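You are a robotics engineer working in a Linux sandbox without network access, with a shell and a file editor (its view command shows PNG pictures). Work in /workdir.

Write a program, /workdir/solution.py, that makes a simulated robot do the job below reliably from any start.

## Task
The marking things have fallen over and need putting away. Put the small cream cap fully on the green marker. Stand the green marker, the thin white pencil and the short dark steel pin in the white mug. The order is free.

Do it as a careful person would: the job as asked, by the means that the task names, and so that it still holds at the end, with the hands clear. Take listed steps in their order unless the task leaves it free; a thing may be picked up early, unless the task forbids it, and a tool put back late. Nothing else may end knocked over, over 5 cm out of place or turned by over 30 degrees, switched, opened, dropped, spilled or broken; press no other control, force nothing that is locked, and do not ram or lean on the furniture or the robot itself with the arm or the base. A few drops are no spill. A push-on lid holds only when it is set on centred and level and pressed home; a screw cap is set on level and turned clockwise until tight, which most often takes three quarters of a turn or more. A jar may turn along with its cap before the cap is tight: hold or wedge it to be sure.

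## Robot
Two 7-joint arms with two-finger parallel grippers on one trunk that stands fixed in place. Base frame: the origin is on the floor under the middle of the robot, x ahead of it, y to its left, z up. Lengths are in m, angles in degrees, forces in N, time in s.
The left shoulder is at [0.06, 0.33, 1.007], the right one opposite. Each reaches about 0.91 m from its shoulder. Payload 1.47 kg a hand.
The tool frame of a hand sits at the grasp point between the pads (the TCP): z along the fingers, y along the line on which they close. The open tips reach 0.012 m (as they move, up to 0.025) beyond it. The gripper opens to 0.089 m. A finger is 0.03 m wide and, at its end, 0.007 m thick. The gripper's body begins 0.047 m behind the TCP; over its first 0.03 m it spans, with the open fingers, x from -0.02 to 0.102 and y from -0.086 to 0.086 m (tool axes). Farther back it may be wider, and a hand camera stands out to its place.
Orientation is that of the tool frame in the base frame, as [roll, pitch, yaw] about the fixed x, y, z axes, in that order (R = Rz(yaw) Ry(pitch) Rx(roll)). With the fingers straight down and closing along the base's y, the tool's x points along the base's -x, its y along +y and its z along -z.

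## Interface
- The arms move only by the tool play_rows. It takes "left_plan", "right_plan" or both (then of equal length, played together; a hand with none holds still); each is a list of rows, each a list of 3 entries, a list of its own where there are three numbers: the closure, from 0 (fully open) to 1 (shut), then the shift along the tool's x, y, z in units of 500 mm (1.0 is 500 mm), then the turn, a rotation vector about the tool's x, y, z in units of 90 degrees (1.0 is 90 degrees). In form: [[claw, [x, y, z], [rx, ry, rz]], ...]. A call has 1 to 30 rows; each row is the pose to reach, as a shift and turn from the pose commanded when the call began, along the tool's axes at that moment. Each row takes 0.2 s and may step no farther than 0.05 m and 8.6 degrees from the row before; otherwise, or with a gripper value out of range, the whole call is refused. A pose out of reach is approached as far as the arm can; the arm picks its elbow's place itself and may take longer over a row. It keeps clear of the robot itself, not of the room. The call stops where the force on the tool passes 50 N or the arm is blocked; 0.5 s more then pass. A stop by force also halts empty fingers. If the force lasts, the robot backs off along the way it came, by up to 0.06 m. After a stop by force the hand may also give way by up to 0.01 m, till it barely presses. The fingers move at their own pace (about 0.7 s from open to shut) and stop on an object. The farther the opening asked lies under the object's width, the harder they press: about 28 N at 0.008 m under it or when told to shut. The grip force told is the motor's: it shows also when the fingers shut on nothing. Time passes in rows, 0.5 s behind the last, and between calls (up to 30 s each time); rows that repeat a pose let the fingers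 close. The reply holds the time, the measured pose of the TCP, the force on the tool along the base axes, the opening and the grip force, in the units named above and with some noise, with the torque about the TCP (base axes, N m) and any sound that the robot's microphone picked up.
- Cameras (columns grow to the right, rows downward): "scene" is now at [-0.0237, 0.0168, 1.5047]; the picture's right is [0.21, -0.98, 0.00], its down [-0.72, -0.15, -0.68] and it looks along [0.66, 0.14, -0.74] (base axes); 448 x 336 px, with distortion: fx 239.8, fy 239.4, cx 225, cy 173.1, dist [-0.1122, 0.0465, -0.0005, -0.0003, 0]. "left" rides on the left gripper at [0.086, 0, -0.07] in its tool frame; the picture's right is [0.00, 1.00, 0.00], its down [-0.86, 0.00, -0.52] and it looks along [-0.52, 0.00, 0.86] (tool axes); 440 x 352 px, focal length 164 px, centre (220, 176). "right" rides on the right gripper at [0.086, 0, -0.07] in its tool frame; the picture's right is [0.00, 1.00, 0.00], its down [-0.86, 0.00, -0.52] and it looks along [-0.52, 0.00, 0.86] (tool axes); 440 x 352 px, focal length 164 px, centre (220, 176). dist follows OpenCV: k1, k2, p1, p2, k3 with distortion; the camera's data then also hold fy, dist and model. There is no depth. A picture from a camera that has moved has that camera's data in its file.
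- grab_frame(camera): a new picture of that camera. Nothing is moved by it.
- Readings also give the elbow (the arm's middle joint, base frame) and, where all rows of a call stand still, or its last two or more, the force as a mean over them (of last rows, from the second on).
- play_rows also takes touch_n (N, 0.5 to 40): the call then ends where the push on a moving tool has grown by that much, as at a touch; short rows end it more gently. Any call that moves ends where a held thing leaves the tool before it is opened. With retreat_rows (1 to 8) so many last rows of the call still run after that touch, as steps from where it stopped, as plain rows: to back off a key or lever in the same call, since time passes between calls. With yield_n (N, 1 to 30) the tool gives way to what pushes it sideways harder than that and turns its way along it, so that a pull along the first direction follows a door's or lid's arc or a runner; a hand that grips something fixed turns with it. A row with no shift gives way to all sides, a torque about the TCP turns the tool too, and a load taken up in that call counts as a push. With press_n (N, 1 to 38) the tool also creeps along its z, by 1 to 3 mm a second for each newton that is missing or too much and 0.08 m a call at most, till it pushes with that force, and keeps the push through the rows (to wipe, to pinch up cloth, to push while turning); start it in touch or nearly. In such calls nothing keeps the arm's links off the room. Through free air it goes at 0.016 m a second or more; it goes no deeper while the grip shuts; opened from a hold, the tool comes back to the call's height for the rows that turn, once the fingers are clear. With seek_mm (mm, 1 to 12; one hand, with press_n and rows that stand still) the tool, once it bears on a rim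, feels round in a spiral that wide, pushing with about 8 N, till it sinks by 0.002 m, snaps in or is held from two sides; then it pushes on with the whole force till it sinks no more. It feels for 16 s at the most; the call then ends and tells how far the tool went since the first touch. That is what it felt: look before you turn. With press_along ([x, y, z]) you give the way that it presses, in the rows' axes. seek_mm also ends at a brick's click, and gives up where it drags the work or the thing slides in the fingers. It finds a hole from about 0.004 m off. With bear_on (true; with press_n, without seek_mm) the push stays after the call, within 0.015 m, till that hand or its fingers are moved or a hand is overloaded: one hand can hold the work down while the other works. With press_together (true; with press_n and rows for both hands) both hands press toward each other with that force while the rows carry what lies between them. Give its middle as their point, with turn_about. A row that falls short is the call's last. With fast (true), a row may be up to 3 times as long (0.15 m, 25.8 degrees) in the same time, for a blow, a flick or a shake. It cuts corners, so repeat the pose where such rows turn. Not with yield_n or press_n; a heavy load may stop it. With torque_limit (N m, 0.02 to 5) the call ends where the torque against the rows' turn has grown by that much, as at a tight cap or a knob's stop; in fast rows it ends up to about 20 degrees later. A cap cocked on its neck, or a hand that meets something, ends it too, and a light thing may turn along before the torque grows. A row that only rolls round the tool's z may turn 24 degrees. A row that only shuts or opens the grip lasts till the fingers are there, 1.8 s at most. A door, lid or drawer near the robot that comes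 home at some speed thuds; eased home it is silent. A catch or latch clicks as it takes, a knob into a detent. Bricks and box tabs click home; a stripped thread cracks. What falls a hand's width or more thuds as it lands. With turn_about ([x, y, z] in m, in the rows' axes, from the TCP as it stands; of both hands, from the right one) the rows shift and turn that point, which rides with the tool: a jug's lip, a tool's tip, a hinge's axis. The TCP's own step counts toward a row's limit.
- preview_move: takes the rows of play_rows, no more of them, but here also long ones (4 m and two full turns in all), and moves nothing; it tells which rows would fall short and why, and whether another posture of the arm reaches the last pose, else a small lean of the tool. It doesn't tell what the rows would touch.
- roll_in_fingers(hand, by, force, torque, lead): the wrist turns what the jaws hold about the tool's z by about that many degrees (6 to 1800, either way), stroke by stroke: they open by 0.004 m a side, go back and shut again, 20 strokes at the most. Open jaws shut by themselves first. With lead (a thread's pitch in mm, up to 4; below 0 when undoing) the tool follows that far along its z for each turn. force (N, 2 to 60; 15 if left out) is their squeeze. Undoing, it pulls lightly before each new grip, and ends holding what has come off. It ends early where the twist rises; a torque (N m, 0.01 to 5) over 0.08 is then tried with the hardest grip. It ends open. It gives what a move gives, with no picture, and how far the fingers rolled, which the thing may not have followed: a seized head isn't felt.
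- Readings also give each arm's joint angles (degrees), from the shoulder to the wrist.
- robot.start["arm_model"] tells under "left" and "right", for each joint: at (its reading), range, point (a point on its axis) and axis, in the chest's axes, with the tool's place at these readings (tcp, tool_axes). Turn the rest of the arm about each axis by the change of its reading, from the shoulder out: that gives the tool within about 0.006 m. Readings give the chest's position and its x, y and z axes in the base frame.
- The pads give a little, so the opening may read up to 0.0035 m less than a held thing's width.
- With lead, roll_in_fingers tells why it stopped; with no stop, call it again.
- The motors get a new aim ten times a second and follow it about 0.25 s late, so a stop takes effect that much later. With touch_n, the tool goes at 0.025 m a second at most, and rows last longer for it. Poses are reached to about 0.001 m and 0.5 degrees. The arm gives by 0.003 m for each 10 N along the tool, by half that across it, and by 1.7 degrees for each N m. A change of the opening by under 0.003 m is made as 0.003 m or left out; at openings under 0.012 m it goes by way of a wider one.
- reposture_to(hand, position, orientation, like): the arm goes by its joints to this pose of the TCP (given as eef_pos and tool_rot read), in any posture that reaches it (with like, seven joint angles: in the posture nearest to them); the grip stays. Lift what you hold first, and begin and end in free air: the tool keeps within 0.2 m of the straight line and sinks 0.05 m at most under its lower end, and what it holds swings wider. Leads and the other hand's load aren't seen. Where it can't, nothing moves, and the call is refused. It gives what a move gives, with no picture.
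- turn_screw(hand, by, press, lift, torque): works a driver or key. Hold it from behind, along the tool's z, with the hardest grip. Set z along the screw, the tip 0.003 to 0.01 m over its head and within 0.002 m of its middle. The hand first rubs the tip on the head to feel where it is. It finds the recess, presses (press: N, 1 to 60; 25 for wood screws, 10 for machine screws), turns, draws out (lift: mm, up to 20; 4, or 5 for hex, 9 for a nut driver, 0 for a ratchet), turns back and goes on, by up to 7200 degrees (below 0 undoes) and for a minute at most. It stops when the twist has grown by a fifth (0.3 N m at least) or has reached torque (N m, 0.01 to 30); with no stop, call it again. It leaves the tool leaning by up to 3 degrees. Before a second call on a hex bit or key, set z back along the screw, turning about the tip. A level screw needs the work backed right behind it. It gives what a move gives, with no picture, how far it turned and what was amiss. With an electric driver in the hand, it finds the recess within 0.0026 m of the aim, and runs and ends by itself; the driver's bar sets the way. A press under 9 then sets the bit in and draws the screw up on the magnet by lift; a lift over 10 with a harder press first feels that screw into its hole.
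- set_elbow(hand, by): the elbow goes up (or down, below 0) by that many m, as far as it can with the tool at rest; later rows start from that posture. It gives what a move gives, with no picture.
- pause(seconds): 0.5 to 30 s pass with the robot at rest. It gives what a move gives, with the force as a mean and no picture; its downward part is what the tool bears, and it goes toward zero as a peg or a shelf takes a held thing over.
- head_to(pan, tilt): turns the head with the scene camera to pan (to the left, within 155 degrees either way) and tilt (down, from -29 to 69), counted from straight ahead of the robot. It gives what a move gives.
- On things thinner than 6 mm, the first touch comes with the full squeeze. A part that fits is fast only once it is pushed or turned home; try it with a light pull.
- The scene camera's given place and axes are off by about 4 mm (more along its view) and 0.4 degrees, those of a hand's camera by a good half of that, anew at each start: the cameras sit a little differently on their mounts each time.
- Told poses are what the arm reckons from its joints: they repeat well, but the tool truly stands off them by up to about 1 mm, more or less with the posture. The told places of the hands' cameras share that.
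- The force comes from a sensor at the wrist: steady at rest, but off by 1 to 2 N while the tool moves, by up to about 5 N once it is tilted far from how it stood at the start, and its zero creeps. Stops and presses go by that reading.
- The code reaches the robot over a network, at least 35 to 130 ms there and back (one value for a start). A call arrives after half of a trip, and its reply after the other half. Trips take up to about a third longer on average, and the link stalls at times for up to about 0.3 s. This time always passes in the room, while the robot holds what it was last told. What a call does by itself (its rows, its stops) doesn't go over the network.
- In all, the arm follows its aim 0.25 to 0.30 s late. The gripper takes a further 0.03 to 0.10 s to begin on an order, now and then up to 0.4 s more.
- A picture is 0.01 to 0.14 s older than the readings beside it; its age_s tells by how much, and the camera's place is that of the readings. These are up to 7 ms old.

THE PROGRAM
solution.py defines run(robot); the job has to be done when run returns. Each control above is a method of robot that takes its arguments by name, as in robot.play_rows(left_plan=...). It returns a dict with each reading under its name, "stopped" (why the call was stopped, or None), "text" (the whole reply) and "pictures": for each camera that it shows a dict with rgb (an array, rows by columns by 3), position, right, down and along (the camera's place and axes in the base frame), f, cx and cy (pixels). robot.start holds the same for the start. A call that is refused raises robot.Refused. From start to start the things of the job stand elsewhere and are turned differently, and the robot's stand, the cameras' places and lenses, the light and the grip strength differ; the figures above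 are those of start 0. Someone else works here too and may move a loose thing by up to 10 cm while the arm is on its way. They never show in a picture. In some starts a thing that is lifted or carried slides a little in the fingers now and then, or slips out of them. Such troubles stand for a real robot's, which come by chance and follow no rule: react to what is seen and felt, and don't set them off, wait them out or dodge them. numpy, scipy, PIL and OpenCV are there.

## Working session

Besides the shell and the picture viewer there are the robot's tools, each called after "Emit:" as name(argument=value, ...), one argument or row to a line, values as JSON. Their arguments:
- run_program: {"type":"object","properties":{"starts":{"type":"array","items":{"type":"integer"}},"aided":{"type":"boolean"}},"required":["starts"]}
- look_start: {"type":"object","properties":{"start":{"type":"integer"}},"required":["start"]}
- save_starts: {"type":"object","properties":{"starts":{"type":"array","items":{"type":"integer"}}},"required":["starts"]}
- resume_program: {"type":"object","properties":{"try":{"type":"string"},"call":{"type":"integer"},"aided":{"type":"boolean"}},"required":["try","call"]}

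Start 0 reads:
time_s: 0.0
left_eef_pos: [0.3652, 0.1412, 1.2262]
left_tool_rot: [180.0, 0.0, 180.0]
left_wrist_force: [0.0, 0.0, 0.0]
left_ft_torque: [0.0, 0.0, 0.0]
left_opening: 0.089
left_finger_force: 0.1
left_joint angles: [61.2, -16.5, -21.9, 88.8, -6.4, 106.5, -141.8]
left_elbow: [0.06, 0.372, 1.3021]
right_eef_pos: [0.3018, -0.1088, 1.2656]
right_tool_rot: [180.0, 0.0, 179.9]
right_wrist_force: [0.0, 0.0, 0.0]
right_ft_torque: [0.0, 0.0, 0.0]
right_opening: 0.089
right_finger_force: 0.0
right_joint angles: [40.5, -16.0, 1.4, 82.1, 0.4, 113.9, -137.9]
right_elbow: [0.036, -0.349, 1.3031]
chest position: [0.0001, -0.0001, 1.0068]
chest axes: [[1.0, -0.0002, 0.0], [0.0002, 1.0, 0.0], [0.0, 0.0, 1.0]]
head pan, tilt: [12.1, 47.4]
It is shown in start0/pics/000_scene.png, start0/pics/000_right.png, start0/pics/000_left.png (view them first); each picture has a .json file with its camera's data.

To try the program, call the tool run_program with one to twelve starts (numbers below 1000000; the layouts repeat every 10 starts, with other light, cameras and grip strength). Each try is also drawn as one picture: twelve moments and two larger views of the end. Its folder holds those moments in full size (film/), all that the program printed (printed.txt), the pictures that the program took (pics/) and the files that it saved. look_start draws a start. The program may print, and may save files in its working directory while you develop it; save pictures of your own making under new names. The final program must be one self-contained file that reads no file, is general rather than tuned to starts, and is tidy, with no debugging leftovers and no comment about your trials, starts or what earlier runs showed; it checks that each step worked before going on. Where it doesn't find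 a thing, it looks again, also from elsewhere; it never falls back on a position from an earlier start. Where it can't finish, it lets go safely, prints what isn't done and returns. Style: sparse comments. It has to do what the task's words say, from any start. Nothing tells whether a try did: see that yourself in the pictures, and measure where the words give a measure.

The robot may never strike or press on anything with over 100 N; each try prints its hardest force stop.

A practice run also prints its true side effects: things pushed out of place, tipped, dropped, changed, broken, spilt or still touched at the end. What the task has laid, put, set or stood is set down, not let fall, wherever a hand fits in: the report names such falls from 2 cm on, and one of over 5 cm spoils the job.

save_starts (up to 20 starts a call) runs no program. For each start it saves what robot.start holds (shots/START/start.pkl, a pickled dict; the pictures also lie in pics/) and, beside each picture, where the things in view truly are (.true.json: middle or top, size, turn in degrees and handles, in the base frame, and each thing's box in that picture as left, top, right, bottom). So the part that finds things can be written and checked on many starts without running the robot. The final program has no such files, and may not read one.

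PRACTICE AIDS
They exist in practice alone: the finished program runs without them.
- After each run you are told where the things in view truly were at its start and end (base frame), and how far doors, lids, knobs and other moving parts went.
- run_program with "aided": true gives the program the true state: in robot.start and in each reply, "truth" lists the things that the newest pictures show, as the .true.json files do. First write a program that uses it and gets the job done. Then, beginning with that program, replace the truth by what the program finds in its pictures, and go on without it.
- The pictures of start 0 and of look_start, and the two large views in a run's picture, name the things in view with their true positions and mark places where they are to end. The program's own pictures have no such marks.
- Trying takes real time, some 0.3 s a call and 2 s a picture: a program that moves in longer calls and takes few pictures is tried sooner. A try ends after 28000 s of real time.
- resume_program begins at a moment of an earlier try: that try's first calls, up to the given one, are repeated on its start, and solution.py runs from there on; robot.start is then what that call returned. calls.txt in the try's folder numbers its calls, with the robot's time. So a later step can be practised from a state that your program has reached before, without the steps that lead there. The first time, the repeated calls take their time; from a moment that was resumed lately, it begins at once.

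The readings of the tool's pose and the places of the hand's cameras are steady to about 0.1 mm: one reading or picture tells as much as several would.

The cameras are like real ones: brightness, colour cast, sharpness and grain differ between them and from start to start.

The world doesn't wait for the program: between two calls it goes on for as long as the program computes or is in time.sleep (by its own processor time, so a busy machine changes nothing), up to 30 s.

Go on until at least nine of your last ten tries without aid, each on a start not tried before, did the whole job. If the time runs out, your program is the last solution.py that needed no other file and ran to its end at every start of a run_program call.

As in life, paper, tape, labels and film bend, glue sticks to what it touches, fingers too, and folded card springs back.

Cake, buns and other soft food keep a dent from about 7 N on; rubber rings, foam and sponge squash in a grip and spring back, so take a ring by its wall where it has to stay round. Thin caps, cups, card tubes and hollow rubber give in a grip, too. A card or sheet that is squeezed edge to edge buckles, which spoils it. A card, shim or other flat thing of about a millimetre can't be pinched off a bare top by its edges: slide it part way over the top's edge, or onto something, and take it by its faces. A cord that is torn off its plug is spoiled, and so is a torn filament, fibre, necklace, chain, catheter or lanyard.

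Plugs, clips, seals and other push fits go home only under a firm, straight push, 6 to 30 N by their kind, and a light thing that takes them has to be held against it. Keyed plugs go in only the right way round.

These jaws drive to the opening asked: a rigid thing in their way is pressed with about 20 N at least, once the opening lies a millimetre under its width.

```bash
cd /workdir; ls -laR . | head -50; cat start0/pics/*.json; nproc; python3 -c "import cv2, scipy, numpy; print(cv2.__version__, scipy.__version__, numpy.__version__)"; pip list 2>/dev/null
```

```text
.:
total 16
drwxr-xr-x  4 agent agent 4096 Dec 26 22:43 .
drwxr-xr-x 22 root  root  4096 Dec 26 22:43 ..
drwxr-xr-x  2 agent agent 4096 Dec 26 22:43 pics
drwxr-xr-x  3 agent agent 4096 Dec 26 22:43 start0

./pics:
total 8
drwxr-xr-x 2 agent agent 4096 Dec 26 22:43 .
drwxr-xr-x 4 agent agent 4096 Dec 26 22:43 ..

./start0:
total 12
drwxr-xr-x 3 agent agent 4096 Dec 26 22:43 .
drwxr-xr-x 4 agent agent 4096 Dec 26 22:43 ..
drwxr-xr-x 2 agent agent 4096 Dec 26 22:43 pics

./start0/pics:
total 656
drwxr-xr-x 2 agent agent   4096 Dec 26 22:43 .
drwxr-xr-x 3 agent agent   4096 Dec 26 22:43 ..
-rw-r--r-- 1 agent agent    197 Jan  1  1970 000_left.json
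-rw-r--r-- 1 agent agent 193128 Jan  1  1970 000_left.png
-rw-r--r-- 1 agent agent    191 Jan  1  1970 000_right.json
-rw-r--r-- 1 agent agent 197574 Jan  1  1970 000_right.png
-rw-r--r-- 1 agent agent    279 Jan  1  1970 000_scene.json
-rw-r--r-- 1 agent agent 250992 Jan  1  1970 000_scene.png
{"position": [0.2802, 0.1409, 1.2964], "right": [0.0004, 1.0, -0.0005], "down": [0.8559, -0.0001, 0.5171], "along": [0.5171, -0.0007, -0.8559], "f": 164.2, "cx": 220.0, "cy": 176.0, "age_s": 0.037}{"position": [0.2167, -0.1079, 1.3374], "right": [0.002, 1.0, -0.0], "down": [0.856, -0.0017, 0.5171], "along": [0.5171, -0.001, -0.856], "f": 164.2, "cx": 220.0, "cy": 176.0, "age_s": 0.024}{"position": [-0.0237, 0.0168, 1.5047], "right": [0.2096, -0.9778, 0.0], "down": [-0.7203, -0.1544, -0.6763], "along": [0.6612, 0.1418, -0.7367], "f": 239.8, "cx": 225.0, "cy": 173.1, "fy": 239.4, "dist": [-0.1122, 0.0465, -0.0005, -0.0003, 0], "model": "radial", "age_s": 0.026}2
4.12.0 1.16.1 2.3.5
```

View /workdir/start0/pics/000_scene.png

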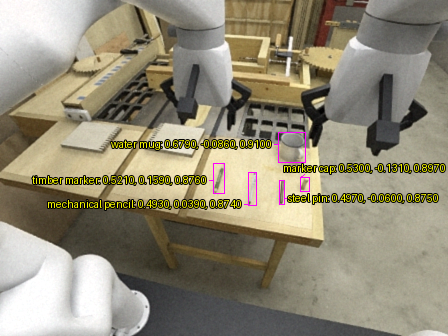

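View /workdir/start0/pics/000_right.png

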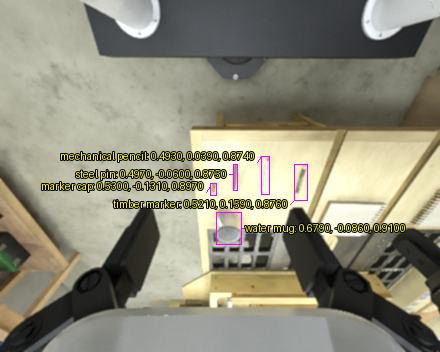

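View /workdir/start0/pics/000_left.png

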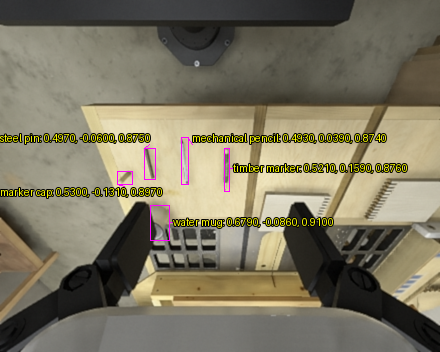

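Emit:
save_starts(
  starts=[0,1,2,3,4,5,6,7,8,9,10,11,12,13,14,15,16,17,18,19],
)

```text
shots/0: start.pkl, pics/000_scene.true.json, pics/000_right.true.json, pics/000_left.true.json
shots/1: start.pkl, pics/000_scene.true.json, pics/000_right.true.json, pics/000_left.true.json
shots/2: start.pkl, pics/000_scene.true.json, pics/000_right.true.json, pics/000_left.true.json
shots/3: start.pkl, pics/000_scene.true.json, pics/000_right.true.json, pics/000_left.true.json
shots/4: start.pkl, pics/000_scene.true.json, pics/000_right.true.json, pics/000_left.true.json
shots/5: start.pkl, pics/000_scene.true.json, pics/000_right.true.json, pics/000_left.true.json
shots/6: start.pkl, pics/000_scene.true.json, pics/000_right.true.json, pics/000_left.true.json
shots/7: start.pkl, pics/000_scene.true.json, pics/000_right.true.json, pics/000_left.true.json
shots/8: start.pkl, pics/000_scene.true.json, pics/000_right.true.json, pics/000_left.true.json
shots/9: start.pkl, pics/000_scene.true.json, pics/000_right.true.json, pics/000_left.true.json
shots/10: start.pkl, pics/000_scene.true.json, pics/000_right.true.json, pics/000_left.true.json
shots/11: start.pkl, pics/000_scene.true.json, pics/000_right.true.json, pics/000_left.true.json
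shots/12: start.pkl, pics/000_scene.true.json, pics/000_right.true.json, pics/000_left.true.json
shots/13: start.pkl, pics/000_scene.true.json, pics/000_right.true.json, pics/000_left.true.json
shots/14: start.pkl, pics/000_scene.true.json, pics/000_right.true.json, pics/000_left.true.json
shots/15: start.pkl, pics/000_scene.true.json, pics/000_right.true.json, pics/000_left.true.json
shots/16: start.pkl, pics/000_scene.true.json, pics/000_right.true.json, pics/000_left.true.json
shots/17: start.pkl, pics/000_scene.true.json, pics/000_right.true.json, pics/000_left.true.json
shots/18: start.pkl, pics/000_scene.true.json, pics/000_right.true.json, pics/000_left.true.json
shots/19: start.pkl, pics/000_scene.true.json, pics/000_right.true.json, pics/000_left.true.json
```

```bash
cd /workdir; ls shots/0 shots/0/pics; cat shots/0/pics/000_scene.true.json; echo; python3 -c "
import pickle
d=pickle.load(open('shots/0/start.pkl','rb'))
for k,v in d.items():
    if k=='pictures':
        for c,p in v.items():
            print(c,{a:(b.shape if a=='rgb' else b) for a,b in p.items()})
    else: print(k,':',v)
"
```

```text
shots/0:
pics
start.pkl

shots/0/pics:
000_left.json
000_left.png
000_left.true.json
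000_right.json
000_right.png
000_right.true.json
000_scene.json
000_scene.png
000_scene.true.json
{"time_s": 0.0, "things": [{"name": "timber marker", "centre": [0.521, 0.159, 0.876], "size": [0.013, 0.013, 0.141], "yaw": -90.0, "tilt": 90, "foot_top_z": [0.869, 0.884], "box": [213, 163, 224, 193]}, {"name": "water mug", "centre": [0.679, -0.086, 0.91], "size": [0.118, 0.086, 0.08], "yaw": -148.0, "tilt": 0, "foot_top_z": [0.87, 0.95], "handles": [[0.631, -0.117, 0.921]], "box": [278, 132, 305, 162]}, {"name": "mechanical pencil", "centre": [0.493, 0.039, 0.874], "size": [0.009, 0.007, 0.146], "yaw": -90.0, "tilt": 90, "foot_top_z": [0.87, 0.877], "box": [248, 172, 256, 205]}, {"name": "steel pin", "centre": [0.497, -0.06, 0.875], "size": [0.01, 0.01, 0.095], "yaw": -90.0, "tilt": 90, "foot_top_z": [0.869, 0.881], "box": [279, 180, 284, 204]}, {"name": "marker cap", "centre": [0.53, -0.131, 0.897], "size": [0.016, 0.015, 0.055], "yaw": -90.0, "tilt": 0, "foot_top_z": [0.87, 0.925], "box": [300, 177, 309, 191]}]}
stopped : None
text : time_s: 0.0
left_eef_pos: [0.3652, 0.1412, 1.2262]
left_tool_rot: [180.0, 0.0, 180.0]
left_wrist_force: [0.0, 0.0, 0.0]
left_ft_torque: [0.0, 0.0, 0.0]
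left_opening: 0.089
left_finger_force: 0.1
left_joint angles: [61.2, -16.5, -21.9, 88.8, -6.4, 106.5, -141.8]
left_elbow: [0.06, 0.372, 1.3021]
right_eef_pos: [0.3018, -0.1088, 1.2656]
right_tool_rot: [180.0, 0.0, 179.9]
right_wrist_force: [0.0, 0.0, 0.0]
right_ft_torque: [0.0, 0.0, 0.0]
right_opening: 0.089
right_finger_force: 0.0
right_joint angles: [40.5, -16.0, 1.4, 82.1, 0.4, 113.9, -137.9]
right_elbow: [0.036, -0.349, 1.3031]
chest position: [0.0001, -0.0001, 1.0068]
chest axes: [[1.0, -0.0002, 0.0], [0.0002, 1.0, 0.0], [0.0, 0.0, 1.0]]
head pan, tilt: [12.1, 47.4]
time_s : 0.0
left_eef_pos : [0.3652, 0.1412, 1.2262]
left_tool_rot : [180.0, 0.0, 180.0]
left_wrist_force : [0.0, 0.0, 0.0]
left_ft_torque : [0.0, 0.0, 0.0]
left_opening : 0.089
left_finger_force : 0.1
left_joint angles : [61.2, -16.5, -21.9, 88.8, -6.4, 106.5, -141.8]
left_elbow : [0.06, 0.372, 1.3021]
right_eef_pos : [0.3018, -0.1088, 1.2656]
right_tool_rot : [180.0, 0.0, 179.9]
right_wrist_force : [0.0, 0.0, 0.0]
right_ft_torque : [0.0, 0.0, 0.0]
right_opening : 0.089
right_finger_force : 0.0
right_joint angles : [40.5, -16.0, 1.4, 82.1, 0.4, 113.9, -137.9]
right_elbow : [0.036, -0.349, 1.3031]
chest position : [0.0001, -0.0001, 1.0068]
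chest axes : [[1.0, -0.0002, 0.0], [0.0002, 1.0, 0.0], [0.0, 0.0, 1.0]]
head pan, tilt : [12.1, 47.4]
scene {'position': array([-0.0237,  0.0168,  1.5047]), 'right': array([ 0.2096, -0.9778,  0.    ]), 'down': array([-0.7203, -0.1544, -0.6763]), 'along': array([ 0.6612,  0.1418, -0.7367]), 'f': 239.8, 'cx': 225.0, 'cy': 173.1, 'fy': 239.4, 'dist': array([-0.1122,  0.0465, -0.0005, -0.0003,  0.    ]), 'model': 'radial', 'age_s': 0.026, 'rgb': (336, 448, 3)}
right {'position': array([ 0.2167, -0.1079,  1.3374]), 'right': array([ 0.002,  1.   , -0.   ]), 'down': array([ 0.856 , -0.0017,  0.5171]), 'along': array([ 0.5171, -0.001 , -0.856 ]), 'f': 164.2, 'cx': 220.0, 'cy': 176.0, 'age_s': 0.024, 'rgb': (352, 440, 3)}
left {'position': array([0.2802, 0.1409, 1.2964]), 'right': array([ 4.e-04,  1.e+00, -5.e-04]), 'down': array([ 8.559e-01, -1.000e-04,  5.171e-01]), 'along': array([ 5.171e-01, -7.000e-04, -8.559e-01]), 'f': 164.2, 'cx': 220.0, 'cy': 176.0, 'age_s': 0.037, 'rgb': (352, 440, 3)}
arm_model : {'left': {'at': [61.18, -16.52, -21.91, 88.76, -6.37, 106.52, -141.75], 'range': [[-175.0, 175.0], [-116.0, 118.0], [-175.0, 175.0], [-3.0, 181.0], [-175.0, 175.0], [-95.0, 178.0], [-175.0, 175.0]], 'point': [[0.06, 0.33, 0.0], [0.06, 0.33, 0.0], [0.0198, 0.403, 0.2809], [0.0595, 0.3715, 0.2948], [0.3054, 0.1884, 0.466], [0.3054, 0.1884, 0.466], [0.3651, 0.1414, 0.369]], 'axis': [[0.0, 0.0, -1.0], [0.8761, 0.4821, 0.0], [0.1371, -0.2491, -0.9587], [0.6404, 0.7607, -0.1061], [-0.7526, 0.5939, -0.2845], [0.6194, 0.7851, 0.0002], [-0.0002, -0.0001, 1.0]], 'slides': [False, False, False, False, False, False, False], 'tcp': [0.3651, 0.1414, 0.2192], 'tool_axes': [[-1.0, 0.0005, -0.0002], [0.0005, 1.0, 0.0001], [0.0002, 0.0001, -1.0]]}, 'right': {'at': [40.5, -16.01, 1.36, 82.13, 0.43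, 113.88, -137.9], 'range': [[-175.0, 175.0], [-116.0, 118.0], [-175.0, 175.0], [-3.0, 181.0], [-175.0, 175.0], [-95.0, 178.0], [-175.0, 175.0]], 'point': [[0.06, -0.33, 0.0], [0.06, -0.33, 0.0], [-0.0014, -0.3825, 0.2816], [0.0361, -0.3488, 0.2961], [0.2452, -0.1598, 0.5056], [0.2452, -0.1598, 0.5056], [0.3017, -0.109, 0.4086]], 'axis': [[0.0, 0.0, 1.0], [-0.6495, 0.7604, 0.0], [-0.2097, -0.1791, 0.9612], [-0.6667, 0.7453, -0.0066], [0.6798, 0.6116, 0.4048], [-0.669, 0.7433, 0.0004], [-0.0003, 0.0002, -1.0]], 'slides': [False, False, False, False, False, False, False], 'tcp': [0.3017, -0.1089, 0.2588], 'tool_axes': [[-1.0, 0.002, 0.0003], [0.002, 1.0, 0.0002], [-0.0003, 0.0002, -1.0]]}}
```

```bash
cd /workdir; python3 -c "
import json,pickle
for s in range(20):
    d=pickle.load(open(f'shots/{s}/start.pkl','rb'))
    print('---',s,d['left_eef_pos'],d['right_eef_pos'],d.get('head pan, tilt'), d.get('chest position'))
    seen={}
    for c in ['scene','left','right']:
        t=json.load(open(f'shots/{s}/pics/000_{c}.true.json'))
        for o in (t if isinstance(t,list) else t['things']):
            seen[o['name']]={k:v for k,v in o.items() if k not in('box','name')}
    for k,v in seen.items(): print('  ',k,v)
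"
```

```text
--- 0 [0.3652, 0.1412, 1.2262] [0.3018, -0.1088, 1.2656] [12.1, 47.4] [0.0001, -0.0001, 1.0068]
   timber marker {'centre': [0.521, 0.159, 0.876], 'size': [0.013, 0.013, 0.141], 'yaw': -90.0, 'tilt': 90, 'foot_top_z': [0.869, 0.884]}
   water mug {'centre': [0.679, -0.086, 0.91], 'size': [0.118, 0.086, 0.08], 'yaw': -148.0, 'tilt': 0, 'foot_top_z': [0.87, 0.95], 'handles': [[0.631, -0.117, 0.921]]}
   mechanical pencil {'centre': [0.493, 0.039, 0.874], 'size': [0.009, 0.007, 0.146], 'yaw': -90.0, 'tilt': 90, 'foot_top_z': [0.87, 0.877]}
   steel pin {'centre': [0.497, -0.06, 0.875], 'size': [0.01, 0.01, 0.095], 'yaw': -90.0, 'tilt': 90, 'foot_top_z': [0.869, 0.881]}
   marker cap {'centre': [0.53, -0.131, 0.897], 'size': [0.016, 0.015, 0.055], 'yaw': -90.0, 'tilt': 0, 'foot_top_z': [0.87, 0.925]}
--- 1 [0.3443, 0.1862, 1.1865] [0.3794, -0.0971, 1.2121] [5.3, 36.0] [0.0001, 0.0, 1.0069]
   timber marker {'centre': [0.571, 0.209, 0.876], 'size': [0.013, 0.013, 0.141], 'yaw': -90.0, 'tilt': 90, 'foot_top_z': [0.869, 0.884]}
   water mug {'centre': [0.734, -0.041, 0.91], 'size': [0.118, 0.086, 0.08], 'yaw': -142.0, 'tilt': 0, 'foot_top_z': [0.87, 0.95], 'handles': [[0.69, -0.077, 0.921]]}
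   mechanical pencil {'centre': [0.543, 0.089, 0.874], 'size': [0.009, 0.007, 0.146], 'yaw': -90.0, 'tilt': 90, 'foot_top_z': [0.87, 0.877]}
   steel pin {'centre': [0.547, -0.01, 0.875], 'size': [0.01, 0.01, 0.095], 'yaw': -90.0, 'tilt': 90, 'foot_top_z': [0.869, 0.881]}
   marker cap {'centre': [0.58, -0.081, 0.897], 'size': [0.016, 0.015, 0.055], 'yaw': -90.0, 'tilt': 0, 'foot_top_z': [0.87, 0.925]}
--- 2 [0.364, 0.1454, 1.1905] [0.3612, -0.1509, 1.178] [14.3, 36.4] [-0.0, 0.0001, 1.0069]
   timber marker {'centre': [0.521, 0.109, 0.876], 'size': [0.013, 0.013, 0.141], 'yaw': -90.0, 'tilt': 90, 'foot_top_z': [0.869, 0.884]}
   water mug {'centre': [0.691, 0.088, 0.91], 'size': [0.118, 0.086, 0.08], 'yaw': 169.0, 'tilt': 0, 'foot_top_z': [0.87, 0.95], 'handles': [[0.636, 0.099, 0.921]]}
   mechanical pencil {'centre': [0.493, -0.011, 0.874], 'size': [0.009, 0.007, 0.146], 'yaw': -90.0, 'tilt': 90, 'foot_top_z': [0.87, 0.877]}
   steel pin {'centre': [0.497, -0.11, 0.875], 'size': [0.01, 0.01, 0.095], 'yaw': -90.0, 'tilt': 90, 'foot_top_z': [0.869, 0.881]}
   marker cap {'centre': [0.53, -0.181, 0.897], 'size': [0.016, 0.015, 0.055], 'yaw': -90.0, 'tilt': 0, 'foot_top_z': [0.87, 0.925]}
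--- 3 [0.3382, 0.1987, 1.1794] [0.3654, -0.1417, 1.2192] [-6.1, 38.0] [0.0001, -0.0, 1.007]
   timber marker {'centre': [0.571, 0.209, 0.876], 'size': [0.013, 0.013, 0.141], 'yaw': -90.0, 'tilt': 90, 'foot_top_z': [0.869, 0.884]}
   water mug {'centre': [0.723, 0.044, 0.91], 'size': [0.118, 0.086, 0.08], 'yaw': 83.0, 'tilt': 0, 'foot_top_z': [0.87, 0.95], 'handles': [[0.73, 0.1, 0.921]]}
   mechanical pencil {'centre': [0.543, 0.089, 0.874], 'size': [0.009, 0.007, 0.146], 'yaw': -90.0, 'tilt': 90, 'foot_top_z': [0.87, 0.877]}
   steel pin {'centre': [0.547, -0.01, 0.875], 'size': [0.01, 0.01, 0.095], 'yaw': -90.0, 'tilt': 90, 'foot_top_z': [0.869, 0.881]}
   marker cap {'centre': [0.58, -0.081, 0.897], 'size': [0.016, 0.015, 0.055], 'yaw': -90.0, 'tilt': 0, 'foot_top_z': [0.87, 0.925]}
--- 4 [0.3046, 0.0986, 1.2535] [0.3546, -0.1661, 1.2015] [-13.2, 46.1] [0.0002, 0.0, 1.0071]
   timber marker {'centre': [0.521, 0.159, 0.876], 'size': [0.013, 0.013, 0.141], 'yaw': -90.0, 'tilt': 90, 'foot_top_z': [0.869, 0.884]}
   water mug {'centre': [0.687, -0.006, 0.91], 'size': [0.118, 0.086, 0.08], 'yaw': -157.0, 'tilt': 0, 'foot_top_z': [0.87, 0.95], 'handles': [[0.635, -0.028, 0.921]]}
   mechanical pencil {'centre': [0.493, 0.039, 0.874], 'size': [0.009, 0.007, 0.146], 'yaw': -90.0, 'tilt': 90, 'foot_top_z': [0.87, 0.877]}
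   steel pin {'centre': [0.497, -0.06, 0.875], 'size': [0.01, 0.01, 0.095], 'yaw': -90.0, 'tilt': 90, 'foot_top_z': [0.869, 0.881]}
   marker cap {'centre': [0.53, -0.131, 0.897], 'size': [0.016, 0.015, 0.055], 'yaw': -90.0, 'tilt': 0, 'foot_top_z': [0.87, 0.925]}
--- 5 [0.4482, 0.2543, 1.1753] [0.363, -0.1463, 1.2325] [21.1, 39.7] [-0.0002, 0.0001, 1.0069]
   timber marker {'centre': [0.471, 0.209, 0.876], 'size': [0.013, 0.013, 0.141], 'yaw': -90.0, 'tilt': 90, 'foot_top_z': [0.869, 0.884]}
   water mug {'centre': [0.587, -0.067, 0.91], 'size': [0.118, 0.086, 0.08], 'yaw': -50.0, 'tilt': 0, 'foot_top_z': [0.87, 0.95], 'handles': [[0.623, -0.11, 0.921]]}
   mechanical pencil {'centre': [0.443, 0.089, 0.874], 'size': [0.009, 0.007, 0.146], 'yaw': -90.0, 'tilt': 90, 'foot_top_z': [0.87, 0.877]}
   steel pin {'centre': [0.447, -0.01, 0.875], 'size': [0.01, 0.01, 0.095], 'yaw': -90.0, 'tilt': 90, 'foot_top_z': [0.869, 0.881]}
   marker cap {'centre': [0.48, -0.081, 0.897], 'size': [0.016, 0.015, 0.055], 'yaw': -90.0, 'tilt': 0, 'foot_top_z': [0.87, 0.925]}
   pale end board {'centre': [0.633, 0.435, 0.879], 'size': [0.019, 0.165, 0.205], 'yaw': -128.0, 'tilt': 90, 'foot_top_z': [0.87, 0.889]}
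--- 6 [0.3697, 0.1315, 1.2243] [0.3038, -0.1015, 1.2667] [4.9, 49.2] [0.0, 0.0001, 1.0069]
   timber marker {'centre': [0.521, 0.159, 0.876], 'size': [0.013, 0.013, 0.141], 'yaw': -90.0, 'tilt': 90, 'foot_top_z': [0.869, 0.884]}
   water mug {'centre': [0.659, -0.048, 0.91], 'size': [0.118, 0.086, 0.08], 'yaw': 91.0, 'tilt': 0, 'foot_top_z': [0.87, 0.95], 'handles': [[0.658, 0.009, 0.921]]}
   mechanical pencil {'centre': [0.493, 0.039, 0.874], 'size': [0.009, 0.007, 0.146], 'yaw': -90.0, 'tilt': 90, 'foot_top_z': [0.87, 0.877]}
   steel pin {'centre': [0.497, -0.06, 0.875], 'size': [0.01, 0.01, 0.095], 'yaw': -90.0, 'tilt': 90, 'foot_top_z': [0.869, 0.881]}
   marker cap {'centre': [0.53, -0.131, 0.897], 'size': [0.016, 0.015, 0.055], 'yaw': -90.0, 'tilt': 0, 'foot_top_z': [0.87, 0.925]}
--- 7 [0.372, 0.1208, 1.1969] [0.3561, -0.1625, 1.195] [1.8, 46.1] [0.0001, -0.0001, 1.0069]
   timber marker {'centre': [0.571, 0.159, 0.876], 'size': [0.013, 0.013, 0.141], 'yaw': -90.0, 'tilt': 90, 'foot_top_z': [0.869, 0.884]}
   water mug {'centre': [0.741, 0.015, 0.91], 'size': [0.118, 0.086, 0.08], 'yaw': 37.0, 'tilt': 0, 'foot_top_z': [0.87, 0.95], 'handles': [[0.786, 0.05, 0.921]]}
   mechanical pencil {'centre': [0.543, 0.039, 0.874], 'size': [0.009, 0.007, 0.146], 'yaw': -90.0, 'tilt': 90, 'foot_top_z': [0.87, 0.877]}
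   steel pin {'centre': [0.548, -0.06, 0.875], 'size': [0.01, 0.01, 0.095], 'yaw': -90.0, 'tilt': 90, 'foot_top_z': [0.869, 0.881]}
   marker cap {'centre': [0.58, -0.131, 0.897], 'size': [0.016, 0.015, 0.055], 'yaw': -90.0, 'tilt': 0, 'foot_top_z': [0.87, 0.925]}
--- 8 [0.3572, 0.1612, 1.1833] [0.3396, -0.1939, 1.1717] [4.3, 41.3] [-0.0, 0.0, 1.0071]
   timber marker {'centre': [0.521, 0.159, 0.876], 'size': [0.013, 0.013, 0.141], 'yaw': -90.0, 'tilt': 90, 'foot_top_z': [0.869, 0.884]}
   water mug {'centre': [0.684, -0.114, 0.91], 'size': [0.118, 0.086, 0.08], 'yaw': 117.0, 'tilt': 0, 'foot_top_z': [0.87, 0.95], 'handles': [[0.659, -0.063, 0.921]]}
   mechanical pencil {'centre': [0.493, 0.039, 0.874], 'size': [0.009, 0.007, 0.146], 'yaw': -90.0, 'tilt': 90, 'foot_top_z': [0.87, 0.877]}
   steel pin {'centre': [0.497, -0.06, 0.875], 'size': [0.01, 0.01, 0.095], 'yaw': -90.0, 'tilt': 90, 'foot_top_z': [0.869, 0.881]}
   marker cap {'centre': [0.53, -0.131, 0.897], 'size': [0.016, 0.015, 0.055], 'yaw': -90.0, 'tilt': 0, 'foot_top_z': [0.87, 0.925]}
--- 9 [0.3102, 0.0815, 1.2501] [0.329, -0.2129, 1.2672] [6.0, 51.6] [0.0001, 0.0001, 1.0069]
   timber marker {'centre': [0.521, 0.109, 0.876], 'size': [0.013, 0.013, 0.141], 'yaw': -90.0, 'tilt': 90, 'foot_top_z': [0.869, 0.884]}
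   water mug {'centre': [0.641, -0.198, 0.91], 'size': [0.118, 0.086, 0.08], 'yaw': -14.0, 'tilt': 0, 'foot_top_z': [0.87, 0.95], 'handles': [[0.696, -0.211, 0.921]]}
   mechanical pencil {'centre': [0.493, -0.011, 0.874], 'size': [0.009, 0.007, 0.146], 'yaw': -90.0, 'tilt': 90, 'foot_top_z': [0.87, 0.877]}
   steel pin {'centre': [0.497, -0.11, 0.875], 'size': [0.01, 0.01, 0.095], 'yaw': -90.0, 'tilt': 90, 'foot_top_z': [0.869, 0.881]}
   marker cap {'centre': [0.53, -0.181, 0.897], 'size': [0.016, 0.015, 0.055], 'yaw': -90.0, 'tilt': 0, 'foot_top_z': [0.87, 0.925]}
--- 10 [0.3727, 0.1195, 1.2364] [0.3403, -0.194, 1.1831] [-2.9, 36.5] [0.0, -0.0001, 1.007]
   timber marker {'centre': [0.521, 0.159, 0.876], 'size': [0.013, 0.013, 0.141], 'yaw': -90.0, 'tilt': 90, 'foot_top_z': [0.869, 0.884]}
   water mug {'centre': [0.679, -0.086, 0.91], 'size': [0.118, 0.086, 0.08], 'yaw': -148.0, 'tilt': 0, 'foot_top_z': [0.87, 0.95], 'handles': [[0.631, -0.117, 0.921]]}
   mechanical pencil {'centre': [0.493, 0.039, 0.874], 'size': [0.009, 0.007, 0.146], 'yaw': -90.0, 'tilt': 90, 'foot_top_z': [0.87, 0.877]}
   steel pin {'centre': [0.497, -0.06, 0.875], 'size': [0.01, 0.01, 0.095], 'yaw': -90.0, 'tilt': 90, 'foot_top_z': [0.869, 0.881]}
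   marker cap {'centre': [0.53, -0.131, 0.897], 'size': [0.016, 0.015, 0.055], 'yaw': -90.0, 'tilt': 0, 'foot_top_z': [0.87, 0.925]}
--- 11 [0.3461, 0.1836, 1.2053] [0.3799, -0.0955, 1.2099] [6.5, 39.7] [0.0001, 0.0001, 1.007]
   timber marker {'centre': [0.571, 0.209, 0.876], 'size': [0.013, 0.013, 0.141], 'yaw': -90.0, 'tilt': 90, 'foot_top_z': [0.869, 0.884]}
   water mug {'centre': [0.734, -0.041, 0.91], 'size': [0.118, 0.086, 0.08], 'yaw': -142.0, 'tilt': 0, 'foot_top_z': [0.87, 0.95], 'handles': [[0.69, -0.077, 0.921]]}
   mechanical pencil {'centre': [0.543, 0.089, 0.874], 'size': [0.009, 0.007, 0.146], 'yaw': -90.0, 'tilt': 90, 'foot_top_z': [0.87, 0.877]}
   steel pin {'centre': [0.547, -0.01, 0.875], 'size': [0.01, 0.01, 0.095], 'yaw': -90.0, 'tilt': 90, 'foot_top_z': [0.869, 0.881]}
   marker cap {'centre': [0.58, -0.081, 0.897], 'size': [0.016, 0.015, 0.055], 'yaw': -90.0, 'tilt': 0, 'foot_top_z': [0.87, 0.925]}
--- 12 [0.3648, 0.143, 1.2062] [0.3412, -0.1939, 1.2517] [-4.8, 41.6] [0.0, -0.0001, 1.007]
   timber marker {'centre': [0.521, 0.109, 0.876], 'size': [0.013, 0.013, 0.141], 'yaw': -90.0, 'tilt': 90, 'foot_top_z': [0.869, 0.884]}
   water mug {'centre': [0.691, 0.088, 0.91], 'size': [0.118, 0.086, 0.08], 'yaw': 169.0, 'tilt': 0, 'foot_top_z': [0.87, 0.95], 'handles': [[0.636, 0.099, 0.921]]}
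   mechanical pencil {'centre': [0.493, -0.011, 0.874], 'size': [0.009, 0.007, 0.146], 'yaw': -90.0, 'tilt': 90, 'foot_top_z': [0.87, 0.877]}
   steel pin {'centre': [0.497, -0.11, 0.875], 'size': [0.01, 0.01, 0.095], 'yaw': -90.0, 'tilt': 90, 'foot_top_z': [0.869, 0.881]}
   marker cap {'centre': [0.53, -0.181, 0.897], 'size': [0.016, 0.015, 0.055], 'yaw': -90.0, 'tilt': 0, 'foot_top_z': [0.87, 0.925]}
--- 13 [0.3496, 0.1759, 1.2281] [0.3596, -0.1552, 1.2578] [5.4, 41.0] [-0.0001, -0.0002, 1.007]
   timber marker {'centre': [0.571, 0.209, 0.876], 'size': [0.013, 0.013, 0.141], 'yaw': -90.0, 'tilt': 90, 'foot_top_z': [0.869, 0.884]}
   water mug {'centre': [0.723, 0.044, 0.91], 'size': [0.118, 0.086, 0.08], 'yaw': 83.0, 'tilt': 0, 'foot_top_z': [0.87, 0.95], 'handles': [[0.73, 0.1, 0.921]]}
   mechanical pencil {'centre': [0.543, 0.089, 0.874], 'size': [0.009, 0.007, 0.146], 'yaw': -90.0, 'tilt': 90, 'foot_top_z': [0.87, 0.877]}
   steel pin {'centre': [0.547, -0.01, 0.875], 'size': [0.01, 0.01, 0.095], 'yaw': -90.0, 'tilt': 90, 'foot_top_z': [0.869, 0.881]}
   marker cap {'centre': [0.58, -0.081, 0.897], 'size': [0.016, 0.015, 0.055], 'yaw': -90.0, 'tilt': 0, 'foot_top_z': [0.87, 0.925]}
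--- 14 [0.3671, 0.1348, 1.1742] [0.3652, -0.1412, 1.2368] [4.8, 42.6] [-0.0002, 0.0001, 1.0069]
   timber marker {'centre': [0.521, 0.159, 0.876], 'size': [0.013, 0.013, 0.141], 'yaw': -90.0, 'tilt': 90, 'foot_top_z': [0.869, 0.884]}
   water mug {'centre': [0.687, -0.006, 0.91], 'size': [0.118, 0.086, 0.08], 'yaw': -157.0, 'tilt': 0, 'foot_top_z': [0.87, 0.95], 'handles': [[0.635, -0.028, 0.921]]}
   mechanical pencil {'centre': [0.493, 0.039, 0.874], 'size': [0.009, 0.007, 0.146], 'yaw': -90.0, 'tilt': 90, 'foot_top_z': [0.87, 0.877]}
   steel pin {'centre': [0.498, -0.06, 0.875], 'size': [0.01, 0.01, 0.095], 'yaw': -90.0, 'tilt': 90, 'foot_top_z': [0.869, 0.881]}
   marker cap {'centre': [0.53, -0.131, 0.897], 'size': [0.016, 0.015, 0.055], 'yaw': -90.0, 'tilt': 0, 'foot_top_z': [0.87, 0.925]}
--- 15 [0.3508, 0.173, 1.2432] [0.2922, -0.133, 1.2707] [8.5, 40.2] [-0.0, -0.0001, 1.0071]
   timber marker {'centre': [0.471, 0.209, 0.876], 'size': [0.013, 0.013, 0.141], 'yaw': -90.0, 'tilt': 90, 'foot_top_z': [0.869, 0.884]}
   water mug {'centre': [0.587, -0.067, 0.91], 'size': [0.118, 0.086, 0.08], 'yaw': -50.0, 'tilt': 0, 'foot_top_z': [0.87, 0.95], 'handles': [[0.623, -0.11, 0.921]]}
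   mechanical pencil {'centre': [0.443, 0.089, 0.874], 'size': [0.009, 0.007, 0.146], 'yaw': -90.0, 'tilt': 90, 'foot_top_z': [0.87, 0.877]}
   steel pin {'centre': [0.447, -0.01, 0.875], 'size': [0.01, 0.01, 0.095], 'yaw': -90.0, 'tilt': 90, 'foot_top_z': [0.869, 0.881]}
   marker cap {'centre': [0.48, -0.081, 0.897], 'size': [0.016, 0.015, 0.055], 'yaw': -90.0, 'tilt': 0, 'foot_top_z': [0.87, 0.925]}
--- 16 [0.3527, 0.1704, 1.2321] [0.3487, -0.1785, 1.162] [10.6, 37.4] [-0.0001, 0.0, 1.0068]
   timber marker {'centre': [0.521, 0.159, 0.876], 'size': [0.013, 0.013, 0.141], 'yaw': -90.0, 'tilt': 90, 'foot_top_z': [0.869, 0.884]}
   water mug {'centre': [0.659, -0.048, 0.91], 'size': [0.118, 0.086, 0.08], 'yaw': 91.0, 'tilt': 0, 'foot_top_z': [0.87, 0.95], 'handles': [[0.658, 0.009, 0.921]]}
   mechanical pencil {'centre': [0.493, 0.039, 0.874], 'size': [0.009, 0.007, 0.146], 'yaw': -90.0, 'tilt': 90, 'foot_top_z': [0.87, 0.877]}
   steel pin {'centre': [0.497, -0.06, 0.875], 'size': [0.01, 0.01, 0.095], 'yaw': -90.0, 'tilt': 90, 'foot_top_z': [0.869, 0.881]}
   marker cap {'centre': [0.53, -0.131, 0.897], 'size': [0.016, 0.015, 0.055], 'yaw': -90.0, 'tilt': 0, 'foot_top_z': [0.87, 0.925]}
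--- 17 [0.368, 0.1344, 1.2428] [0.3671, -0.1358, 1.2295] [-2.3, 43.4] [0.0001, 0.0001, 1.007]
   timber marker {'centre': [0.571, 0.159, 0.876], 'size': [0.013, 0.013, 0.141], 'yaw': -90.0, 'tilt': 90, 'foot_top_z': [0.869, 0.884]}
   water mug {'centre': [0.741, 0.015, 0.91], 'size': [0.118, 0.086, 0.08], 'yaw': 37.0, 'tilt': 0, 'foot_top_z': [0.87, 0.95], 'handles': [[0.786, 0.049, 0.921]]}
   mechanical pencil {'centre': [0.543, 0.039, 0.874], 'size': [0.009, 0.007, 0.146], 'yaw': -90.0, 'tilt': 90, 'foot_top_z': [0.87, 0.877]}
   steel pin {'centre': [0.547, -0.06, 0.875], 'size': [0.01, 0.01, 0.095], 'yaw': -90.0, 'tilt': 90, 'foot_top_z': [0.869, 0.881]}
   marker cap {'centre': [0.58, -0.131, 0.897], 'size': [0.016, 0.015, 0.055], 'yaw': -90.0, 'tilt': 0, 'foot_top_z': [0.87, 0.925]}
--- 18 [0.3544, 0.166, 1.2387] [0.3003, -0.112, 1.2684] [10.7, 45.2] [0.0001, 0.0, 1.0071]
   timber marker {'centre': [0.521, 0.159, 0.876], 'size': [0.013, 0.013, 0.141], 'yaw': -90.0, 'tilt': 90, 'foot_top_z': [0.869, 0.884]}
   water mug {'centre': [0.684, -0.114, 0.91], 'size': [0.118, 0.086, 0.08], 'yaw': 117.0, 'tilt': 0, 'foot_top_z': [0.87, 0.95], 'handles': [[0.659, -0.063, 0.921]]}
   mechanical pencil {'centre': [0.493, 0.039, 0.874], 'size': [0.009, 0.007, 0.146], 'yaw': -90.0, 'tilt': 90, 'foot_top_z': [0.87, 0.877]}
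   steel pin {'centre': [0.498, -0.06, 0.875], 'size': [0.01, 0.01, 0.095], 'yaw': -90.0, 'tilt': 90, 'foot_top_z': [0.869, 0.881]}
   marker cap {'centre': [0.53, -0.131, 0.897], 'size': [0.016, 0.015, 0.055], 'yaw': -90.0, 'tilt': 0, 'foot_top_z': [0.87, 0.925]}
--- 19 [0.382, 0.0863, 1.1661] [0.3321, -0.2083, 1.2381] [5.3, 47.4] [-0.0001, 0.0002, 1.0069]
   timber marker {'centre': [0.521, 0.109, 0.876], 'size': [0.013, 0.013, 0.141], 'yaw': -90.0, 'tilt': 90, 'foot_top_z': [0.869, 0.884]}
   water mug {'centre': [0.641, -0.198, 0.91], 'size': [0.118, 0.086, 0.08], 'yaw': -14.0, 'tilt': 0, 'foot_top_z': [0.87, 0.95], 'handles': [[0.696, -0.211, 0.921]]}
   mechanical pencil {'centre': [0.493, -0.011, 0.874], 'size': [0.009, 0.007, 0.146], 'yaw': -90.0, 'tilt': 90, 'foot_top_z': [0.87, 0.877]}
   steel pin {'centre': [0.497, -0.11, 0.875], 'size': [0.01, 0.01, 0.095], 'yaw': -90.0, 'tilt': 90, 'foot_top_z': [0.869, 0.881]}
   marker cap {'centre': [0.53, -0.181, 0.897], 'size': [0.016, 0.015, 0.055], 'yaw': -90.0, 'tilt': 0, 'foot_top_z': [0.87, 0.925]}
```

```bash
cd /workdir; mkdir -p v; python3 -c "
import pickle,cv2,numpy as np
ims=[]
for s in range(10):
    d=pickle.load(open(f'shots/{s}/start.pkl','rb'))
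    ims.append(d['pictures']['scene']['rgb'])
rows=[np.hstack(ims[i:i+4]) for i in (0,4)]
cv2.imwrite('v/scenes.png',np.vstack(rows)[:,:,::-1])
d=pickle.load(open(f'shots/0/start.pkl','rb'))
a=d['pictures']['scene']['rgb'][120:230,190:330]
b=d['pictures']['left']['rgb'][120:230,100:240]
cv2.imwrite('v/z.png',cv2.resize(np.vstack([a,b]),None,fx=6,fy=6,interpolation=cv2.INTER_CUBIC)[:,:,::-1])
"
```

```text
(no output)
```

View /workdir/v/scenes.png

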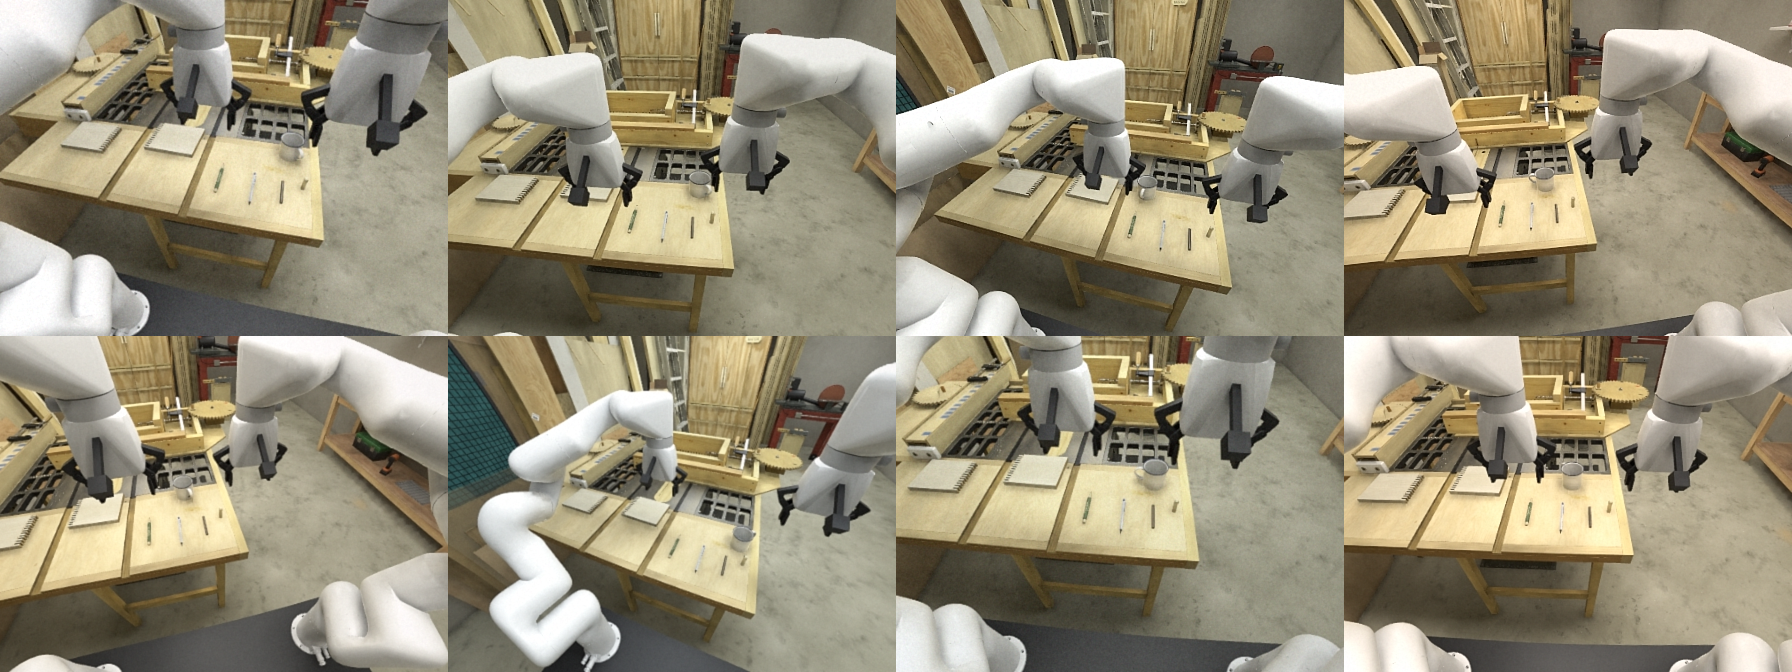

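View /workdir/v/z.png

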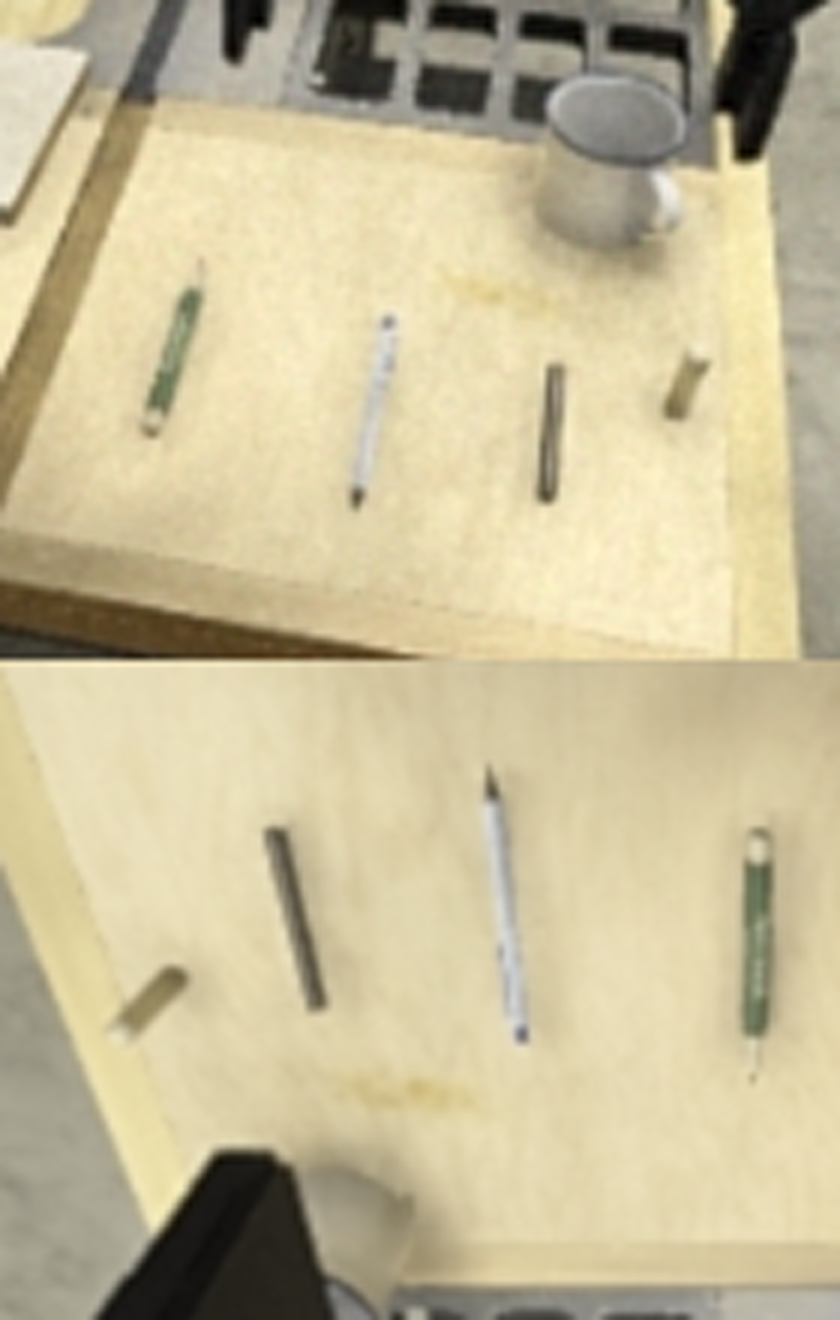

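```bash
cd /workdir; cat > lib.py <<'EOF'
import numpy as np, cv2, pickle
from scipy.spatial.transform import Rotation as Rot

def unit(v):
    v = np.asarray(v, float); return v / np.linalg.norm(v)
def rot(axis, deg):
    return Rot.from_rotvec(unit(axis) * np.radians(deg)).as_matrix()
DOWN = np.diag([-1., 1., -1.])
def frame(z, y):
    z = unit(z); y = np.asarray(y, float); y = unit(y - z * (y @ z))
    return np.column_stack([np.cross(y, z), y, z])

class Rig:
    def __init__(s, robot):
        s.r = robot; s.last = robot.start; s.claw = {'left': 0., 'right': 0.}; s.n = 0
        for h in s.claw:
            o = robot.start[h + '_opening']; s.claw[h] = 0. if o > 0.085 else 1.
    def pose(s, h):
        return (np.array(s.last[h + '_eef_pos']), Rot.from_euler('xyz', s.last[h + '_tool_rot'], degrees=True).as_matrix())
    def show(s, h, tag=''):
        l = s.last
        print(tag, h, 't', l['time_s'], l[h+'_eef_pos'], l[h+'_tool_rot'], 'F', l[h+'_wrist_force'], 'T', l[h+'_ft_torque'], 'op', l[h+'_opening'], l[h+'_finger_force'], 'q', l[h+'_joint angles'], 'stop', l['stopped'])
    def move(s, h, p=None, R=None, claw=None, step=0.04, turn=8., hold=0, **kw):
        while True:
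            p0, R0 = s.pose(h)
            if p is None: p = p0
            if R is None: R = R0
            if claw is not None: s.claw[h] = claw
            d = R0.T @ (np.asarray(p) - p0); w = Rot.from_matrix(R0.T @ R).as_rotvec(degrees=True)
            n = int(max(1, np.ceil(np.linalg.norm(d) / step), np.ceil(np.linalg.norm(w) / turn)))
            m = min(n, 30 - hold)
            rows = [[s.claw[h], (d * k / n / .5).tolist(), (w * k / n / 90).tolist()] for k in range(1, m + 1)]
            rows += [rows[-1]] * hold
            s.last = s.r.play_rows(**{h + '_plan': rows}, **kw)
            if m == n or s.last['stopped']: return s.last
    def pic(s, cam, tag=None):
        rep = s.r.grab_frame(camera=cam)
        p = rep['pictures'][cam]
        if tag:
            pickle.dump(dict(pic=p, read={k: v for k, v in s.last.items() if k != 'pictures'}, truth=rep.get('truth')), open(f'{tag}.pkl', 'wb'))
        return p
EOF
cat > exp1.py <<'EOF'
def run(robot):
    g = Rig(robot)
    T = {t['name']: t for t in robot.start['truth']} if isinstance(robot.start['truth'], list) else robot.start['truth']
    print(T)
    cap = np.array(T['marker cap']['centre']); mk = np.array(T['timber marker']['centre'])
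    mug = np.array(T['water mug']['centre'])
    g.move('left', [0.40, 0.33, 1.15], DOWN); g.show('left')
    print(g.last['text']); print(g.last.keys())
    g.move('right', [cap[0] + 0.086, cap[1], 1.05], DOWN); g.show('right')
    g.move('right', [cap[0] + 0.086, cap[1], 0.975], DOWN); g.show('right')
    g.pic('right', 'cap_top')
    g.move('right', [cap[0], cap[1], 0.975], DOWN)
    g.move('right', [cap[0], cap[1], 0.92], DOWN); g.show('right')
    g.pic('right', 'cap_side')
    g.pic('scene', 'cap_side_scene')
    g.move('right', [cap[0], cap[1], 1.03], DOWN)
    g.move('right', [mug[0] + 0.03, mug[1], 1.03], DOWN); g.show('right')
    g.pic('right', 'mug_top')
    g.move('right', [0.45, -0.3, 1.15], DOWN)
    g.move('left', [mk[0] + 0.07, mk[1], 1.0], DOWN)
    g.move('left', [mk[0] + 0.07, mk[1], 0.90], DOWN); g.show('left')
    g.pic('left', 'marker_top')
    g.move('left', [mk[0] + 0.11, mk[1], 0.90], DOWN); g.show('left')
    g.pic('left', 'marker_tip')
    g.move('left', [mk[0] + 0.04, mk[1], 0.98], DOWN)
    g.move('left', [mk[0] + 0.04, mk[1]-0.12, 0.98], DOWN)
    g.move('left', [mk[0] + 0.04, mk[1]-0.12, 0.90], DOWN); g.show('left')
    g.pic('left', 'pencil_top')
    g.move('left', [mk[0] + 0.04, mk[1]-0.12, 1.05], DOWN)
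    # look at the fingers of the left hand with the right camera
    g.move('left', [0.5, 0.03, 1.1], DOWN, claw=1, hold=4); g.show('left')
    g.pic('left', 'left_shut')
    R = frame([0, 1, 0], [1, 0, 0])
    if R[2, 0] < 0: R = frame([0, 1, 0], [-1, 0, 0])
    print(R)
    g.move('right', [0.5, -0.2, 1.05], R); g.show('right')
    g.move('right', [0.5, -0.1, 1.03], R); g.show('right')
    g.pic('right', 'fingers_side')
    g.pic('scene', 'fingers_scene')
EOF
cat lib.py exp1.py > solution.py
```

```text
(no output)
```

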